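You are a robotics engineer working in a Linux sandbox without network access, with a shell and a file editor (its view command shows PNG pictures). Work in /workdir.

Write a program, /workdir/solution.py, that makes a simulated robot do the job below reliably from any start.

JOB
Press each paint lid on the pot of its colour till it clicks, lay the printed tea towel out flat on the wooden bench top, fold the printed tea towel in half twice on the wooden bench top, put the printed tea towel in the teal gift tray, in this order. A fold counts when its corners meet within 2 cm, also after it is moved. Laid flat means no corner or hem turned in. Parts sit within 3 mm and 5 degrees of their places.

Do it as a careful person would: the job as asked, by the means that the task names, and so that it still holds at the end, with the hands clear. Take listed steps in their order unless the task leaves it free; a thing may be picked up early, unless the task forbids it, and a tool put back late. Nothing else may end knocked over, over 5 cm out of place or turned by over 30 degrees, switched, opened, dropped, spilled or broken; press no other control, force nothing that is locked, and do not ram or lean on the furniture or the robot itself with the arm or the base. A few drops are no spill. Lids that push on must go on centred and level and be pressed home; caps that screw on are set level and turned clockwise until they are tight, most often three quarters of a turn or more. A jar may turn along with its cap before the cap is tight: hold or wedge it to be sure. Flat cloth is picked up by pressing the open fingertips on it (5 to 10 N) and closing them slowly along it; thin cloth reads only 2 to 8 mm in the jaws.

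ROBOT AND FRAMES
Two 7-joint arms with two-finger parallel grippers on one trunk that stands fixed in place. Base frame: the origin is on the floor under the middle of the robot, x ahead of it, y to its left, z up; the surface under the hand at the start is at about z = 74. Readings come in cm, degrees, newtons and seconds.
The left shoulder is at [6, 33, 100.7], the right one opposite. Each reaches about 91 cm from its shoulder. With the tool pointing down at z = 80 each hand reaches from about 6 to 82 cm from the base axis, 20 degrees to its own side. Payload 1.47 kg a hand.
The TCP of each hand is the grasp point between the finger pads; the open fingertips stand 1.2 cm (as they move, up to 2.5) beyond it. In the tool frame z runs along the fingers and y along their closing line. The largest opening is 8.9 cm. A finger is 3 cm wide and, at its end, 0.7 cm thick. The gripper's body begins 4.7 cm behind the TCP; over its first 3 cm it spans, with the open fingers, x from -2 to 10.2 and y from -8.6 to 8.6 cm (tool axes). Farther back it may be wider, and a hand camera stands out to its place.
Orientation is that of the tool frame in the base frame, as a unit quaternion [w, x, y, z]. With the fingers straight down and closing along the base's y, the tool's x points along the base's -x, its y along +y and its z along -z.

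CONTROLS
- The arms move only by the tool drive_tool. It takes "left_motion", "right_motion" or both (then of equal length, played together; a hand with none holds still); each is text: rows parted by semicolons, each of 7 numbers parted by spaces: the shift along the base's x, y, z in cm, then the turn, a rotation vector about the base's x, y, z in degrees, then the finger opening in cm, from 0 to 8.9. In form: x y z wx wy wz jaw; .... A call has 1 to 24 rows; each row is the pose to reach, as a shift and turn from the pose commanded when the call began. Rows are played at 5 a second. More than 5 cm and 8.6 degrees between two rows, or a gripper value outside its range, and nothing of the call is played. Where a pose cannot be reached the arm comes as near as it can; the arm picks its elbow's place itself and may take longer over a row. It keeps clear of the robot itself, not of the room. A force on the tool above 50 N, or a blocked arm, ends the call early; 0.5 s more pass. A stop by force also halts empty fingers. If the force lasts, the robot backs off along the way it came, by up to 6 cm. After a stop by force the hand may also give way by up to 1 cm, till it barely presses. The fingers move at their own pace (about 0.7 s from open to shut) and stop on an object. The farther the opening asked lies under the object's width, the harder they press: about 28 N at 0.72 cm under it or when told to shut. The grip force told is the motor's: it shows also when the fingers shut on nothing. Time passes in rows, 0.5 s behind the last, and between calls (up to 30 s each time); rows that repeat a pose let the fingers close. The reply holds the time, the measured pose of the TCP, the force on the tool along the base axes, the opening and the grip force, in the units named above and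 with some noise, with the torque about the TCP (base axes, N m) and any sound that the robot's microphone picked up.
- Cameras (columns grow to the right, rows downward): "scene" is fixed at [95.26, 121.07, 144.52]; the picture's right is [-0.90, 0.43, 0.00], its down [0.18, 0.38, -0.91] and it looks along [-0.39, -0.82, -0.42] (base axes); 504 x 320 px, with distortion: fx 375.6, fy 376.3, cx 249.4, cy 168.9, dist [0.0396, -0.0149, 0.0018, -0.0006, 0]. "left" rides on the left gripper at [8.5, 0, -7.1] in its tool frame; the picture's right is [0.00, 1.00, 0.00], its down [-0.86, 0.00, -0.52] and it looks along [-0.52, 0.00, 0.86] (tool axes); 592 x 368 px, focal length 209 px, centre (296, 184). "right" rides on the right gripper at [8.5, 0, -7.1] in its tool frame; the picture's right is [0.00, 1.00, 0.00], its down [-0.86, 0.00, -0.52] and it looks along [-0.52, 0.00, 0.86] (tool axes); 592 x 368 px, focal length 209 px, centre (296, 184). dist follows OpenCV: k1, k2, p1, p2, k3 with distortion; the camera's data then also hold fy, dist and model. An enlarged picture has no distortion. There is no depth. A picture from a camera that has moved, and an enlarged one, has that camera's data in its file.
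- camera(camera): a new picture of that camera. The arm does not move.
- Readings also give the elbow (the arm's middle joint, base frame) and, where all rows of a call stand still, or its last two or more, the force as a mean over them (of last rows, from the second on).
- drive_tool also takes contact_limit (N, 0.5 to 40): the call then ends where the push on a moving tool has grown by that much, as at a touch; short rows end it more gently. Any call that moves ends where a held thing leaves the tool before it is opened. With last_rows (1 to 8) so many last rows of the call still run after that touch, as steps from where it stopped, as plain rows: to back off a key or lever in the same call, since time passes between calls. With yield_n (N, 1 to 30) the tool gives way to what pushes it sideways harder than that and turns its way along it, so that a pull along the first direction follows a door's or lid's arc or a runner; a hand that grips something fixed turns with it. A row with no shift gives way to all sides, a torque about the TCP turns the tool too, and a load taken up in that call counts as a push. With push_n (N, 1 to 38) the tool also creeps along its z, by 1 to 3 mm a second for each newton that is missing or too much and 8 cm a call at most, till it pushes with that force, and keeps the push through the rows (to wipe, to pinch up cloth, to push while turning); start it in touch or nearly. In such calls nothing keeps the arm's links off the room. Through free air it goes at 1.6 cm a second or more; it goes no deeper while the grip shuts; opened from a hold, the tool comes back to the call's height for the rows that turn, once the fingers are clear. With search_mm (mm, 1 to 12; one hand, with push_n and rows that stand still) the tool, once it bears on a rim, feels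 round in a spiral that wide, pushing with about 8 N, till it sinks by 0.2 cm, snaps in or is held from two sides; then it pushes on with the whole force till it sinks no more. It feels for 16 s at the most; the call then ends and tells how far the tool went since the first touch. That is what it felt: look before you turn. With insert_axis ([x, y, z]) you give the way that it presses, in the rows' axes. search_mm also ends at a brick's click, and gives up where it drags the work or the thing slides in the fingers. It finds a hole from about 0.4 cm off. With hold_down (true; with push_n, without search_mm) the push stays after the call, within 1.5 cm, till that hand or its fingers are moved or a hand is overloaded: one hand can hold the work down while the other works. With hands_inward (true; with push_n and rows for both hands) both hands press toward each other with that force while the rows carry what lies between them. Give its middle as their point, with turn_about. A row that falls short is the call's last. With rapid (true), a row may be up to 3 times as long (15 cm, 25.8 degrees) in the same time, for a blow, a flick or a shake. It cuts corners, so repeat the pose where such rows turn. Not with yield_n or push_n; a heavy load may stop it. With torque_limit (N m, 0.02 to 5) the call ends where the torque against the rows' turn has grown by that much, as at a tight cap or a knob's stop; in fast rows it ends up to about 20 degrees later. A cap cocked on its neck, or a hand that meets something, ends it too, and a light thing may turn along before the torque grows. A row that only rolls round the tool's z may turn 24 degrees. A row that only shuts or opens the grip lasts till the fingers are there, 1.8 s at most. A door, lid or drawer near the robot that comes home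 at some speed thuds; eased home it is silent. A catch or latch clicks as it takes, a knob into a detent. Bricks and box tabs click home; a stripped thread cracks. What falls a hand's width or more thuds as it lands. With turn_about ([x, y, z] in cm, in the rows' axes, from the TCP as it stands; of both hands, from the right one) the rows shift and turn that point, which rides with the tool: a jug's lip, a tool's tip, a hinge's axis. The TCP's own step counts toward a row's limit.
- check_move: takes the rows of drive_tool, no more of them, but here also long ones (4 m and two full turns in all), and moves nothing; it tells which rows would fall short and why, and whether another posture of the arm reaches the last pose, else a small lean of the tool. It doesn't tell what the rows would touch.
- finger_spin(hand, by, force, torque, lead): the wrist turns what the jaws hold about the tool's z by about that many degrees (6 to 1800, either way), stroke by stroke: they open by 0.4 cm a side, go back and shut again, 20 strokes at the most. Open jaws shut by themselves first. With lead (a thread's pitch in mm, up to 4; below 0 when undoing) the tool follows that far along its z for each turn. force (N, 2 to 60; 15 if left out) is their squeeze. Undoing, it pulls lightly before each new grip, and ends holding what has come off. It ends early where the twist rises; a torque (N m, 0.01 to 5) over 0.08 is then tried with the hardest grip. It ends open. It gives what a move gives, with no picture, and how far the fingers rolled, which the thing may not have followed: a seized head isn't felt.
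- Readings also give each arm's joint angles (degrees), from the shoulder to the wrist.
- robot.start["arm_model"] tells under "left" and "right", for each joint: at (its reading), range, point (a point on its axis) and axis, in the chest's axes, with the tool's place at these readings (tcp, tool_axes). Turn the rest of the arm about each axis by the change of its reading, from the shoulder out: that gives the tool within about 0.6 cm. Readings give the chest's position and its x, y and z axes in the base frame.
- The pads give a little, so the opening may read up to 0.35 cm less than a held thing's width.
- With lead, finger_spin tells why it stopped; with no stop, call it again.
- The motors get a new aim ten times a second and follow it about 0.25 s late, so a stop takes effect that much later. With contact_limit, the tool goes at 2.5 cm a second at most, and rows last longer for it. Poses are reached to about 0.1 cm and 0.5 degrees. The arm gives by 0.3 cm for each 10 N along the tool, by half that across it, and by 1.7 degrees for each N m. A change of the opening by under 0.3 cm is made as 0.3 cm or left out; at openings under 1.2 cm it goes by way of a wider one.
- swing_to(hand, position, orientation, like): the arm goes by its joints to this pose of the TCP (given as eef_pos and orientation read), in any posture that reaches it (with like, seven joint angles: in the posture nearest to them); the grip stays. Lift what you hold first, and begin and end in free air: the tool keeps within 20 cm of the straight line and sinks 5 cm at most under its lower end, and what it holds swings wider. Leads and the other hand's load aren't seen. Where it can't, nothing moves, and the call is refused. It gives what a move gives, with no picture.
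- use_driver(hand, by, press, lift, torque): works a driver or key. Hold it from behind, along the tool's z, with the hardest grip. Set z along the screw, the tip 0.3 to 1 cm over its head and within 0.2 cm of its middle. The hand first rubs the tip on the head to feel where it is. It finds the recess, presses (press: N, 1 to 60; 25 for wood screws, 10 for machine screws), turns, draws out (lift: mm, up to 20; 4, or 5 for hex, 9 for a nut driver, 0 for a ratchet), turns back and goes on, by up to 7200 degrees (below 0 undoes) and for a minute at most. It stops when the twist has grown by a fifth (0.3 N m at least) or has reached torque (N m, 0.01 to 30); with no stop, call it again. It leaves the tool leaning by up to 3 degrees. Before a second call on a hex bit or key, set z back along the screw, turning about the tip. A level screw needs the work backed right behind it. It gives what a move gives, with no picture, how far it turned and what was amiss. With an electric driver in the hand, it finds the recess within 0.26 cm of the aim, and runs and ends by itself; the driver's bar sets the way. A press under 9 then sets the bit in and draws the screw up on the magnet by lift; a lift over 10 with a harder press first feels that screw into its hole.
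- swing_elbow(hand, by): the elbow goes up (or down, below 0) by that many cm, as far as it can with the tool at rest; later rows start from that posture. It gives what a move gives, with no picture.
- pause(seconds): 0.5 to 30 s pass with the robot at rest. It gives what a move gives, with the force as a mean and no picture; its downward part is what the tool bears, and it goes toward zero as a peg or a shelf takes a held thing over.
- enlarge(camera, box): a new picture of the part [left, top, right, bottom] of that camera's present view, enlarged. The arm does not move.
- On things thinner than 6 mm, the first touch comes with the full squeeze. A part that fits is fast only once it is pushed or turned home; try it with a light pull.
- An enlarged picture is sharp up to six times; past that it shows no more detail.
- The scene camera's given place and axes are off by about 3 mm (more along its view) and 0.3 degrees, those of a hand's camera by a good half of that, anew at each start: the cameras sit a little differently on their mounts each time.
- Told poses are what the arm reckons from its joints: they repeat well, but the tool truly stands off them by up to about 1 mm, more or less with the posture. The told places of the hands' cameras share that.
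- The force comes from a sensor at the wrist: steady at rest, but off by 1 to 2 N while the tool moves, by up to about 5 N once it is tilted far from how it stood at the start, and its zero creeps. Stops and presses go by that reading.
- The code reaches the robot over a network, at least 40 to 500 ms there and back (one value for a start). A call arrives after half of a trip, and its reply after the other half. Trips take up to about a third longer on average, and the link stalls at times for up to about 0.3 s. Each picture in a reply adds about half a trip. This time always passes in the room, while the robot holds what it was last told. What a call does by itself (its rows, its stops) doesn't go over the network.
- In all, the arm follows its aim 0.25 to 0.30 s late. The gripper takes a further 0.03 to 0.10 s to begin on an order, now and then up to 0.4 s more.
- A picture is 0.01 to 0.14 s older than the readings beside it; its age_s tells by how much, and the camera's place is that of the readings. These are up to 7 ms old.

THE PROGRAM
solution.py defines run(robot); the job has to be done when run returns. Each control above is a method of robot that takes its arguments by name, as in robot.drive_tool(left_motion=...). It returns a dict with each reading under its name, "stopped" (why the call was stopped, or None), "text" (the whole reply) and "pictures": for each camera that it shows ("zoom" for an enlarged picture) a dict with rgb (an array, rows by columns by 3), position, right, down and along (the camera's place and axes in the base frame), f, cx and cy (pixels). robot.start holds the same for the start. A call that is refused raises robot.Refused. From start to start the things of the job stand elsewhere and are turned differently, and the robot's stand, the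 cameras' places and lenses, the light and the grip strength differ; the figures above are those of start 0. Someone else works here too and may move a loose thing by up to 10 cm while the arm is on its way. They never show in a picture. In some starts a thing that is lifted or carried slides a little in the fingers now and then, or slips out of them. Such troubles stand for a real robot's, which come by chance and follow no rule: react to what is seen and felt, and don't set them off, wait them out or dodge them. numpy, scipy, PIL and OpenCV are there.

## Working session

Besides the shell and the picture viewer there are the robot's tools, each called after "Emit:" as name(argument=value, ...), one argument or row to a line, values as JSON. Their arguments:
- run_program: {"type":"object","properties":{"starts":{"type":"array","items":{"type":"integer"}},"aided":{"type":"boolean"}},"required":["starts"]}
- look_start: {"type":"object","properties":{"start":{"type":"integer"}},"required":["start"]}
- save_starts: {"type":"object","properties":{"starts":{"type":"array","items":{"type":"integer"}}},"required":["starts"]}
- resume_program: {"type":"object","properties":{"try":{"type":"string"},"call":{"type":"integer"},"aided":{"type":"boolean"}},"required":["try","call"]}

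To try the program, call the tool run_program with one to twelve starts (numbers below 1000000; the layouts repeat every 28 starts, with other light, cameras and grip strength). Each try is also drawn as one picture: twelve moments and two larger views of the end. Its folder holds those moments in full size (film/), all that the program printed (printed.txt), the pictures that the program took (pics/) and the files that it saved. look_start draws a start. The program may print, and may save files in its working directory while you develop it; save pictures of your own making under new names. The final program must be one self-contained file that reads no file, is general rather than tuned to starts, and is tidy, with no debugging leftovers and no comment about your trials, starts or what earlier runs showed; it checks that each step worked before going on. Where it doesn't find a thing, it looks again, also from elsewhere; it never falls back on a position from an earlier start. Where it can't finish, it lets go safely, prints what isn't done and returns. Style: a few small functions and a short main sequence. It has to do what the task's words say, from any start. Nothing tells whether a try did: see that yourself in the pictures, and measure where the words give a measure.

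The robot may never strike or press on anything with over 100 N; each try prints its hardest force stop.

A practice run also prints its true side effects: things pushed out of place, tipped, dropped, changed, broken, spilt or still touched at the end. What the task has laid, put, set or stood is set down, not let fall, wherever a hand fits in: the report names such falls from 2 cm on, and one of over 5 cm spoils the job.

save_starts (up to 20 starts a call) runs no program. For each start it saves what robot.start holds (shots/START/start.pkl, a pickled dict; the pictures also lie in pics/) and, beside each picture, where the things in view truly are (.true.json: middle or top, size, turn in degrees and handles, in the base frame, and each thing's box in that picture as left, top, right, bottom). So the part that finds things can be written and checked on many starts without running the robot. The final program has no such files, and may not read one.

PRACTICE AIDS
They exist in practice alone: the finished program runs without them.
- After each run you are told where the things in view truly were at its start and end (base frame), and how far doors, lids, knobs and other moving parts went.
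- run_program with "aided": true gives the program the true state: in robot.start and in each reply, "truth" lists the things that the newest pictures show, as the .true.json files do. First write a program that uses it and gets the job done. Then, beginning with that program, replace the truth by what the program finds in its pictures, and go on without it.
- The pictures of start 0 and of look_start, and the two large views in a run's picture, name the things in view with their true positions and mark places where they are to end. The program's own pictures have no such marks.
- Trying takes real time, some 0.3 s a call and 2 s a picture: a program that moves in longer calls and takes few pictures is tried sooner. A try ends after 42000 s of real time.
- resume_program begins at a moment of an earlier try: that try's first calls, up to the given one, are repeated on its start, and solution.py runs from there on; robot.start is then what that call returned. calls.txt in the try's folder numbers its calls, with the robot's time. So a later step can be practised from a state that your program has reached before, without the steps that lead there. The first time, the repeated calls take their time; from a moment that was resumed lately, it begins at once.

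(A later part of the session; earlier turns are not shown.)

Emit:
run_program(
  starts=[616,618,619,622,625,626,627,631,632,634,635,639],
  aided=true,
)

```text
start 616: the program ran to its end; ended at 1237 s after 772 calls; force stops 0; side effects: none; picture: runs/053_start616/film.png
truly, at the start (base frame, cm): red paint lid middle [47.2, -58.1, 74.6], turned -89.0 degrees; yellow paint lid middle [45.0, -41.0, 75.5], turned 146.0 degrees; green paint lid middle [44.1, -49.3, 75.5], turned -155.0 degrees; blue paint lid middle [44.6, -25.8, 74.6], turned 47.0 degrees; orange paint lid middle [33.1, -56.0, 74.6], turned 83.0 degrees; black paint lid middle [31.2, -45.9, 75.3], turned 20.0 degrees; printed tea towel middle [69.3, 38.0, 76.0], its own corners [[74.9, 43.7, 74.1], [67.6, 44.2, 74.1], [71.0, 39.6, 74.8], [73.3, 43.3, 75.2]], 21% lying open; wooden bench top top [67.3, -7.8, 74.0], turned 90.0 degrees; towel tray top [40.1, 30.5, 74.4], turned -89.0 degrees; lid board middle [41.3, -44.8, 74.4], turned -90.0 degrees; paint set middle [60.3, -43.8, 76.1], turned -90.0 degrees; teal gift tray middle [40.1, 30.5, 75.7], turned -89.0 degrees
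truly, at the end (base frame, cm): red paint lid middle [57.6, -38.3, 78.0], turned -72.0 degrees; yellow paint lid middle [57.6, -43.7, 78.0], turned -133.0 degrees; green paint lid middle [57.7, -49.1, 78.0], turned -66.0 degrees; blue paint lid middle [63.0, -38.2, 78.0], turned 46.0 degrees; orange paint lid middle [63.0, -43.6, 78.0], turned 83.0 degrees; black paint lid middle [63.1, -49.0, 78.0], turned 17.0 degrees; printed tea towel middle [41.3, 30.4, 75.3], its own corners [[49.6, 44.0, 75.0], [48.2, 38.7, 74.5], [48.1, 41.3, 74.5], [48.6, 40.4, 74.5]], 24% lying open; wooden bench top top [67.3, -7.8, 74.0], turned 90.0 degrees; towel tray top [40.1, 30.5, 74.4], turned -89.0 degrees; teal gift tray middle [40.1, 30.5, 75.7], turned -89.0 degrees

start 618: the program ran to its end; ended at 1339 s after 660 calls; force stops 0; side effects: none; picture: runs/053_start618/film.png
truly, at the start (base frame, cm): red paint lid middle [26.0, -60.3, 75.2], turned 143.0 degrees; yellow paint lid middle [38.0, -43.4, 74.6], turned -95.0 degrees; green paint lid middle [26.8, -41.7, 74.6], turned 40.0 degrees; blue paint lid middle [32.7, -57.0, 75.5], turned 116.0 degrees; orange paint lid middle [43.4, -58.9, 75.5], turned -80.0 degrees; black paint lid middle [30.3, -72.3, 74.6], turned 141.0 degrees; printed tea towel middle [63.6, 24.0, 76.0], its own corners [[70.3, 28.4, 74.1], [63.1, 30.4, 74.1], [65.6, 25.1, 74.8], [68.6, 28.4, 75.2]], 21% lying open; wooden bench top top [62.3, -22.8, 74.0], turned 90.0 degrees; towel tray top [36.3, 16.3, 74.4], turned -92.0 degrees; teal gift tray middle [36.3, 16.3, 75.7], turned -92.0 degrees; lid board middle [36.3, -59.8, 74.4], turned -90.0 degrees
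truly, at the end (base frame, cm): red paint lid middle [52.3, -53.4, 78.0], turned 160.0 degrees; yellow paint lid middle [52.4, -58.8, 78.0], turned -94.0 degrees; green paint lid middle [52.4, -64.2, 78.0], turned 41.0 degrees; blue paint lid middle [57.7, -53.3, 78.0], turned 165.0 degrees; orange paint lid middle [57.8, -58.7, 78.0], turned -75.0 degrees; black paint lid middle [57.8, -64.1, 78.0], turned 141.0 degrees; printed tea towel middle [50.7, -23.1, 74.2], its own corners [[75.6, -5.4, 75.0], [74.6, -38.5, 75.3], [26.7, -40.1, 74.1], [27.4, -6.2, 75.5]], 98% lying open; wooden bench top top [62.3, -22.8, 74.0], turned 90.0 degrees; towel tray top [36.3, 16.3, 74.4], turned -92.0 degrees

start 619: the program ran to its end; ended at 1263 s after 676 calls; force stops 0; side effects: none; picture: runs/053_start619/film.png
truly, at the start (base frame, cm): red paint lid middle [35.5, -66.3, 74.6], turned -72.0 degrees; yellow paint lid middle [24.8, -36.6, 74.6], turned 170.0 degrees; green paint lid middle [47.4, -32.0, 74.6], turned -45.0 degrees; blue paint lid middle [31.6, -43.9, 75.5], turned 80.0 degrees; orange paint lid middle [40.0, -59.2, 74.6], turned 44.0 degrees; black paint lid middle [35.2, -26.8, 74.6], turned -16.0 degrees; printed tea towel middle [63.3, 34.2, 76.0], its own corners [[67.7, 40.9, 74.1], [60.4, 40.0, 74.1], [64.7, 36.1, 74.8], [66.2, 40.3, 75.3]], 21% lying open; wooden bench top top [62.3, -12.8, 74.0], turned 90.0 degrees; towel tray top [35.8, 26.5, 74.4], turned -94.0 degrees; paint set middle [55.3, -48.8, 76.1], turned -90.0 degrees; lid board middle [36.3, -49.8, 74.4], turned -90.0 degrees; teal gift tray middle [35.8, 26.5, 75.7], turned -94.0 degrees
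truly, at the end (base frame, cm): red paint lid middle [52.6, -42.4, 78.0], turned -75.0 degrees; yellow paint lid middle [52.3, -47.8, 78.0], turned 166.0 degrees; green paint lid middle [52.0, -53.2, 78.0], turned -49.0 degrees; blue paint lid middle [58.0, -42.7, 78.0], turned 40.0 degrees; orange paint lid middle [57.7, -48.1, 78.0], turned 110.0 degrees; black paint lid middle [57.3, -53.5, 78.0], turned -14.0 degrees; printed tea towel middle [63.3, -26.2, 75.5], its own corners [[50.7, -16.2, 74.9], [71.0, -25.1, 74.1], [68.0, -24.1, 74.8], [53.4, -17.9, 74.7]], 23% lying open; wooden bench top top [62.3, -12.8, 74.0], turned 90.0 degrees; towel tray top [35.8, 26.5, 74.4], turned -94.0 degrees

start 622: the program ran to its end; ended at 1424 s after 825 calls; force stops 0; side effects: none; picture: runs/053_start622/film.png
truly, at the start (base frame, cm): red paint lid middle [61.5, -53.4, 74.6], turned -180.0 degrees; yellow paint lid middle [40.4, -39.6, 75.5], turned -97.0 degrees; green paint lid middle [38.9, -57.2, 74.6], turned 34.0 degrees; blue paint lid middle [36.2, -49.6, 74.6], turned 92.0 degrees; orange paint lid middle [48.3, -34.8, 75.5], turned 59.0 degrees; black paint lid middle [48.6, -16.5, 74.6], turned 7.0 degrees; printed tea towel middle [73.3, 43.2, 76.0], its own corners [[77.4, 50.0, 74.1], [70.1, 48.8, 74.1], [74.6, 45.1, 74.8], [75.9, 49.2, 75.2]], 21% lying open; wooden bench top top [72.3, -2.8, 74.0], turned 90.0 degrees; towel tray top [45.7, 36.4, 74.4], turned -88.0 degrees; teal gift tray middle [45.7, 36.4, 75.7], turned -88.0 degrees; lid board middle [47.5, -38.4, 74.4], turned -87.0 degrees; paint set middle [65.3, -38.8, 76.1], turned -90.0 degrees
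truly, at the end (base frame, cm): red paint lid middle [62.1, -33.5, 78.0], turned 180.0 degrees; yellow paint lid middle [61.8, -38.9, 78.0], turned -102.0 degrees; green paint lid middle [61.5, -44.3, 78.0], turned 11.0 degrees; blue paint lid middle [67.5, -33.8, 78.0], turned 88.0 degrees; orange paint lid middle [67.2, -39.2, 78.0], turned 124.0 degrees; black paint lid middle [66.9, -44.6, 78.0], turned 4.0 degrees; printed tea towel middle [45.8, 36.3, 75.2], its own corners [[53.8, 48.7, 74.5], [53.1, 46.8, 74.7], [51.6, 49.2, 74.7], [52.7, 48.8, 74.7]], 25% lying open; wooden bench top top [72.3, -2.8, 74.0], turned 90.0 degrees; towel tray top [45.7, 36.4, 74.4], turned -88.0 degrees; teal gift tray middle [45.7, 36.4, 75.7], turned -88.0 degrees

start 625: the program ran to its end; ended at 1379 s after 730 calls; force stops 0; side effects: none; picture: runs/053_start625/film.png
truly, at the start (base frame, cm): red paint lid middle [44.3, -63.0, 75.5], turned 71.0 degrees; yellow paint lid middle [48.0, -39.2, 74.6], turned 84.0 degrees; green paint lid middle [23.8, -69.1, 74.6], turned 23.0 degrees; blue paint lid middle [40.3, -48.4, 74.6], turned 20.0 degrees; orange paint lid middle [41.6, -76.2, 74.6], turned -25.0 degrees; black paint lid middle [32.9, -72.7, 74.6], turned 174.0 degrees; printed tea towel middle [63.1, 25.1, 76.0], its own corners [[66.6, 32.2, 74.1], [59.4, 30.4, 74.1], [64.2, 27.1, 74.8], [65.2, 31.4, 75.3]], 21% lying open; wooden bench top top [62.3, -22.8, 74.0], turned 90.0 degrees; towel tray top [35.2, 19.1, 74.4], turned -90.0 degrees; teal gift tray middle [35.2, 19.1, 75.7], turned -90.0 degrees; lid board middle [36.3, -59.8, 74.4], turned -90.0 degrees
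truly, at the end (base frame, cm): red paint lid middle [52.6, -53.4, 78.0], turned 143.0 degrees; yellow paint lid middle [52.6, -58.8, 78.0], turned 83.0 degrees; green paint lid middle [52.6, -64.2, 78.0], turned 23.0 degrees; blue paint lid middle [58.0, -53.4, 78.0], turned 19.0 degrees; orange paint lid middle [58.0, -58.8, 78.0], turned -25.0 degrees; black paint lid middle [58.0, -64.2, 78.0], turned 173.0 degrees; printed tea towel middle [32.0, -23.7, 75.3], its own corners [[27.4, 2.5, 75.9], [39.9, -17.0, 75.6], [49.1, -34.0, 74.4], [31.4, -42.9, 74.4]], 33% lying open; wooden bench top top [62.3, -22.8, 74.0], turned 90.0 degrees; towel tray top [35.2, 19.1, 74.4], turned -90.0 degrees

start 626: the program ran to its end; ended at 1401 s after 705 calls; force stops 0; side effects: none; picture: runs/053_start626/film.png
truly, at the start (base frame, cm): red paint lid middle [33.1, -56.5, 74.6], turned 138.0 degrees; yellow paint lid middle [28.5, -26.5, 74.6], turned -31.0 degrees; green paint lid middle [42.2, -57.1, 74.6], turned 23.0 degrees; blue paint lid middle [52.4, -21.1, 74.6], turned 87.0 degrees; orange paint lid middle [24.5, -44.9, 74.6], turned 155.0 degrees; black paint lid middle [24.7, -34.8, 74.6], turned 55.0 degrees; printed tea towel middle [62.6, 42.3, 76.0], its own corners [[65.2, 49.9, 74.1], [58.3, 47.1, 74.1], [63.5, 44.4, 74.8], [63.9, 48.8, 75.1]], 21% lying open; wooden bench top top [62.3, -2.8, 74.0], turned 90.0 degrees; towel tray top [34.5, 38.9, 74.4], turned -90.0 degrees; lid board middle [37.5, -41.4, 74.4], turned -90.0 degrees; paint set middle [55.3, -38.8, 76.1], turned -90.0 degrees; teal gift tray middle [34.5, 38.9, 75.7], turned -90.0 degrees
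truly, at the end (base frame, cm): red paint lid middle [52.0, -33.7, 78.0], turned 138.0 degrees; yellow paint lid middle [52.2, -39.1, 78.0], turned -30.0 degrees; green paint lid middle [52.4, -44.5, 78.0], turned 25.0 degrees; blue paint lid middle [57.4, -33.5, 78.0], turned 87.0 degrees; orange paint lid middle [57.6, -38.9, 78.0], turned 167.0 degrees; black paint lid middle [57.8, -44.3, 78.0], turned 55.0 degrees; printed tea towel middle [63.9, -0.5, 74.8], its own corners [[73.2, -25.9, 74.9], [40.3, -14.9, 75.4], [72.8, 5.7, 74.3], [66.6, 21.0, 74.8]], 60% lying open; wooden bench top top [62.3, -2.8, 74.0], turned 90.0 degrees; towel tray top [34.5, 38.9, 74.4], turned -90.0 degrees

start 627: the program ran to its end; ended at 1269 s after 738 calls; force stops 0; side effects: none; picture: runs/053_start627/film.png
truly, at the start (base frame, cm): red paint lid middle [45.0, -50.0, 75.3], turned 109.0 degrees; yellow paint lid middle [32.2, -60.9, 75.2], turned 73.0 degrees; green paint lid middle [45.7, -72.8, 74.6], turned -126.0 degrees; blue paint lid middle [38.8, -50.3, 75.2], turned -159.0 degrees; orange paint lid middle [37.4, -75.2, 74.6], turned -5.0 degrees; black paint lid middle [37.7, -41.4, 74.6], turned -41.0 degrees; printed tea towel middle [66.4, 24.3, 76.0], its own corners [[72.1, 30.0, 74.1], [64.7, 30.5, 74.1], [68.1, 25.9, 74.8], [70.5, 29.6, 75.3]], 21% lying open; wooden bench top top [67.3, -22.8, 74.0], turned 90.0 degrees; towel tray top [41.7, 15.7, 74.4], turned -90.0 degrees; teal gift tray middle [41.7, 15.7, 75.7], turned -90.0 degrees; lid board middle [42.4, -57.4, 74.4], turned -81.0 degrees
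truly, at the end (base frame, cm): red paint lid middle [57.6, -53.4, 78.0], turned 72.0 degrees; yellow paint lid middle [57.6, -58.8, 78.0], turned 68.0 degrees; green paint lid middle [57.6, -64.2, 78.0], turned -126.0 degrees; blue paint lid middle [63.0, -53.4, 78.0], turned -77.0 degrees; orange paint lid middle [63.0, -58.8, 78.0], turned -5.0 degrees; black paint lid middle [63.0, -64.2, 78.0], turned -41.0 degrees; printed tea towel middle [62.0, -16.0, 74.7], its own corners [[50.3, -5.6, 74.1], [33.8, -22.9, 75.2], [79.5, -37.2, 74.3], [75.3, -6.2, 74.1]], 75% lying open; wooden bench top top [67.3, -22.8, 74.0], turned 90.0 degrees; towel tray top [41.7, 15.7, 74.4], turned -90.0 degrees

start 631: the program ran to its end; ended at 1280 s after 702 calls; force stops 0; side effects: none; picture: runs/053_start631/film.png
truly, at the start (base frame, cm): red paint lid middle [41.8, -10.6, 74.6], turned 68.0 degrees; yellow paint lid middle [41.8, -30.1, 75.5], turned 25.0 degrees; green paint lid middle [31.5, -47.5, 74.6], turned 105.0 degrees; blue paint lid middle [47.7, -38.9, 75.5], turned -3.0 degrees; orange paint lid middle [42.6, -49.3, 74.6], turned 27.0 degrees; black paint lid middle [29.0, -29.9, 74.6], turned 145.0 degrees; printed tea towel middle [70.9, 49.1, 76.0], its own corners [[76.7, 54.5, 74.1], [69.4, 55.4, 74.1], [72.6, 50.6, 74.8], [75.1, 54.3, 75.3]], 21% lying open; wooden bench top top [67.3, 2.2, 74.0], turned 90.0 degrees; towel tray top [41.3, 42.2, 74.4], turned -91.0 degrees; teal gift tray middle [41.3, 42.2, 75.7], turned -91.0 degrees; lid board middle [40.6, -34.2, 74.4], turned -94.0 degrees; paint set middle [60.3, -33.8, 76.1], turned -90.0 degrees
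truly, at the end (base frame, cm): red paint lid middle [56.3, -28.1, 78.0], turned 69.0 degrees; yellow paint lid middle [56.4, -33.5, 78.0], turned -55.0 degrees; green paint lid middle [56.5, -38.9, 78.0], turned 106.0 degrees; blue paint lid middle [61.7, -28.0, 78.0], turned -78.0 degrees; orange paint lid middle [61.8, -33.4, 78.0], turned 25.0 degrees; black paint lid middle [61.9, -38.8, 78.0], turned 159.0 degrees; printed tea towel middle [56.0, 1.4, 74.2], its own corners [[32.4, 19.5, 75.5], [33.5, -12.9, 75.4], [76.7, -16.2, 75.6], [79.7, 16.2, 77.1]], 94% lying open; wooden bench top top [67.3, 2.2, 74.0], turned 90.0 degrees; towel tray top [41.3, 42.2, 74.4], turned -91.0 degrees; teal gift tray middle [41.3, 42.2, 75.7], turned -91.0 degrees

start 632: the program ran to its end; ended at 1739 s after 874 calls; force stops 1, the hardest at 50 N; side effects: none; picture: runs/053_start632/film.png
truly, at the start (base frame, cm): red paint lid middle [52.1, -76.2, 74.6], turned 10.0 degrees; yellow paint lid middle [28.2, -48.8, 74.6], turned -120.0 degrees; green paint lid middle [40.3, -75.3, 74.6], turned 84.0 degrees; blue paint lid middle [46.7, -35.4, 74.6], turned -14.0 degrees; orange paint lid middle [49.6, -69.5, 74.6], turned 5.0 degrees; black paint lid middle [30.3, -62.5, 75.1], turned -96.0 degrees; printed tea towel middle [69.5, 24.6, 76.0], its own corners [[74.9, 30.4, 74.1], [67.6, 30.7, 74.1], [71.1, 26.2, 74.8], [73.4, 30.0, 75.3]], 21% lying open; wooden bench top top [67.3, -22.8, 74.0], turned 90.0 degrees; towel tray top [40.2, 18.8, 74.4], turned -86.0 degrees; lid board middle [41.3, -59.8, 74.4], turned -90.0 degrees; teal gift tray middle [40.2, 18.8, 75.7], turned -86.0 degrees
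truly, at the end (base frame, cm): red paint lid middle [57.5, -53.4, 78.8], turned 87.0 degrees; yellow paint lid middle [57.6, -58.7, 78.0], turned -121.0 degrees; green paint lid middle [57.5, -64.1, 78.0], turned 83.0 degrees; blue paint lid middle [63.2, -53.4, 78.0], turned -15.0 degrees; orange paint lid middle [63.0, -58.8, 78.0], turned -173.0 degrees; black paint lid middle [62.9, -64.2, 78.0], turned -97.0 degrees; printed tea towel middle [39.7, 17.8, 75.2], its own corners [[47.7, 30.7, 75.5], [45.2, 29.5, 74.5], [47.9, 29.3, 74.6], [48.1, 29.9, 75.0]], 24% lying open; wooden bench top top [67.3, -22.8, 74.0], turned 90.0 degrees; towel tray top [40.2, 18.8, 74.4], turned -86.0 degrees; teal gift tray middle [40.2, 18.8, 75.7], turned -86.0 degrees

start 634: the program ran to its end; ended at 1216 s after 700 calls; force stops 0; side effects: none; picture: runs/053_start634/film.png
truly, at the start (base frame, cm): red paint lid middle [53.4, -44.2, 74.6], turned -120.0 degrees; yellow paint lid middle [51.8, -64.5, 75.5], turned -77.0 degrees; green paint lid middle [36.7, -58.7, 75.1], turned 150.0 degrees; blue paint lid middle [39.2, -77.6, 74.6], turned -121.0 degrees; orange paint lid middle [45.3, -69.0, 75.5], turned -90.0 degrees; black paint lid middle [53.4, -81.5, 74.6], turned -89.0 degrees; printed tea towel middle [72.6, 19.3, 76.0], its own corners [[79.5, 23.3, 74.1], [72.5, 25.7, 74.1], [74.6, 20.3, 74.8], [77.9, 23.4, 75.2]], 21% lying open; wooden bench top top [72.3, -27.8, 74.0], turned 90.0 degrees; towel tray top [46.3, 12.8, 74.4], turned -94.0 degrees; teal gift tray middle [46.3, 12.8, 75.7], turned -94.0 degrees; lid board middle [46.3, -64.8, 74.4], turned -90.0 degrees
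truly, at the end (base frame, cm): red paint lid middle [62.6, -58.2, 78.0], turned -120.0 degrees; yellow paint lid middle [62.7, -63.5, 78.0], turned -75.0 degrees; green paint lid middle [62.8, -68.9, 78.0], turned -169.0 degrees; blue paint lid middle [68.0, -58.0, 78.0], turned -120.0 degrees; orange paint lid middle [68.1, -63.4, 78.0], turned -68.0 degrees; black paint lid middle [68.2, -68.8, 78.0], turned -90.0 degrees; printed tea towel middle [73.1, -24.1, 75.7], its own corners [[64.2, -21.4, 74.1], [79.4, -2.1, 74.1], [59.6, -37.5, 74.5], [86.8, -40.0, 74.3]], 32% lying open; wooden bench top top [72.3, -27.8, 74.0], turned 90.0 degrees; towel tray top [47.3, 14.7, 74.4], turned -93.0 degrees; teal gift tray middle [47.3, 14.7, 75.7], turned -93.0 degrees

start 635: the program ran to its end; ended at 1337 s after 721 calls; force stops 0; side effects: none; picture: runs/053_start635/film.png
truly, at the start (base frame, cm): red paint lid middle [46.3, -76.1, 74.6], turned 106.0 degrees; yellow paint lid middle [54.6, -57.6, 75.5], turned 90.0 degrees; green paint lid middle [50.7, -40.5, 74.6], turned -174.0 degrees; blue paint lid middle [32.6, -57.3, 74.6], turned 56.0 degrees; orange paint lid middle [54.8, -74.5, 74.6], turned 47.0 degrees; black paint lid middle [43.4, -41.0, 74.6], turned 154.0 degrees; printed tea towel middle [73.8, 23.8, 76.0], its own corners [[77.4, 30.9, 74.1], [70.2, 29.1, 74.1], [75.0, 25.7, 74.8], [76.0, 30.1, 75.2]], 21% lying open; wooden bench top top [72.3, -22.8, 74.0], turned 90.0 degrees; towel tray top [45.0, 17.9, 74.4], turned -92.0 degrees; teal gift tray middle [45.0, 17.9, 75.7], turned -92.0 degrees; lid board middle [48.2, -60.8, 74.4], turned -90.0 degrees
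truly, at the end (base frame, cm): red paint lid middle [62.6, -53.4, 78.0], turned 105.0 degrees; yellow paint lid middle [62.6, -58.8, 78.0], turned 111.0 degrees; green paint lid middle [62.6, -64.2, 78.0], turned -157.0 degrees; blue paint lid middle [68.0, -53.4, 78.0], turned 45.0 degrees; orange paint lid middle [68.0, -58.8, 78.0], turned 46.0 degrees; black paint lid middle [68.0, -64.2, 78.0], turned 154.0 degrees; printed tea towel middle [69.0, -33.7, 75.5], its own corners [[51.8, -19.7, 75.1], [79.1, -34.8, 74.2], [80.1, -40.4, 74.4], [67.7, -22.3, 74.6]], 25% lying open; wooden bench top top [72.3, -22.8, 74.0], turned 90.0 degrees; towel tray top [45.0, 17.9, 74.4], turned -92.0 degrees; teal gift tray middle [45.0, 17.9, 75.7], turned -92.0 degrees

start 639: the program ran to its end; ended at 1301 s after 739 calls; force stops 0; side effects: none; picture: runs/053_start639/film.png
truly, at the start (base frame, cm): red paint lid middle [34.1, -30.6, 74.6], turned -122.0 degrees; yellow paint lid middle [61.5, -52.7, 74.6], turned 114.0 degrees; green paint lid middle [35.0, -50.6, 74.6], turned 73.0 degrees; blue paint lid middle [46.6, -18.7, 74.6], turned -142.0 degrees; orange paint lid middle [56.1, -43.9, 75.4], turned -118.0 degrees; black paint lid middle [43.1, -27.7, 74.6], turned 113.0 degrees; printed tea towel middle [73.0, 44.3, 76.0], its own corners [[79.6, 48.8, 74.1], [72.4, 50.7, 74.1], [74.9, 45.4, 74.8], [77.9, 48.8, 75.3]], 21% lying open; wooden bench top top [72.3, -2.8, 74.0], turned 90.0 degrees; towel tray top [46.0, 36.8, 74.4], turned -87.0 degrees; lid board middle [46.3, -39.8, 74.4], turned -90.0 degrees; teal gift tray middle [46.0, 36.8, 75.7], turned -87.0 degrees; paint set middle [65.3, -38.8, 76.1], turned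 -90.0 degrees
truly, at the end (base frame, cm): red paint lid middle [62.3, -33.1, 78.0], turned -124.0 degrees; yellow paint lid middle [62.1, -38.5, 78.0], turned 123.0 degrees; green paint lid middle [62.0, -43.9, 78.0], turned 73.0 degrees; blue paint lid middle [67.7, -33.2, 78.0], turned -140.0 degrees; orange paint lid middle [67.5, -38.6, 78.0], turned -120.0 degrees; black paint lid middle [67.4, -44.0, 78.0], turned 111.0 degrees; printed tea towel middle [72.9, -15.8, 75.6], its own corners [[67.7, -8.0, 76.3], [78.8, -16.0, 75.9], [72.3, -16.1, 77.1], [66.1, -10.7, 76.2]], 20% lying open; wooden bench top top [72.3, -2.8, 74.0], turned 90.0 degrees; towel tray top [46.0, 36.8, 74.4], turned -87.0 degrees; teal gift tray middle [46.0, 36.8, 75.7], turned -87.0 degrees
```

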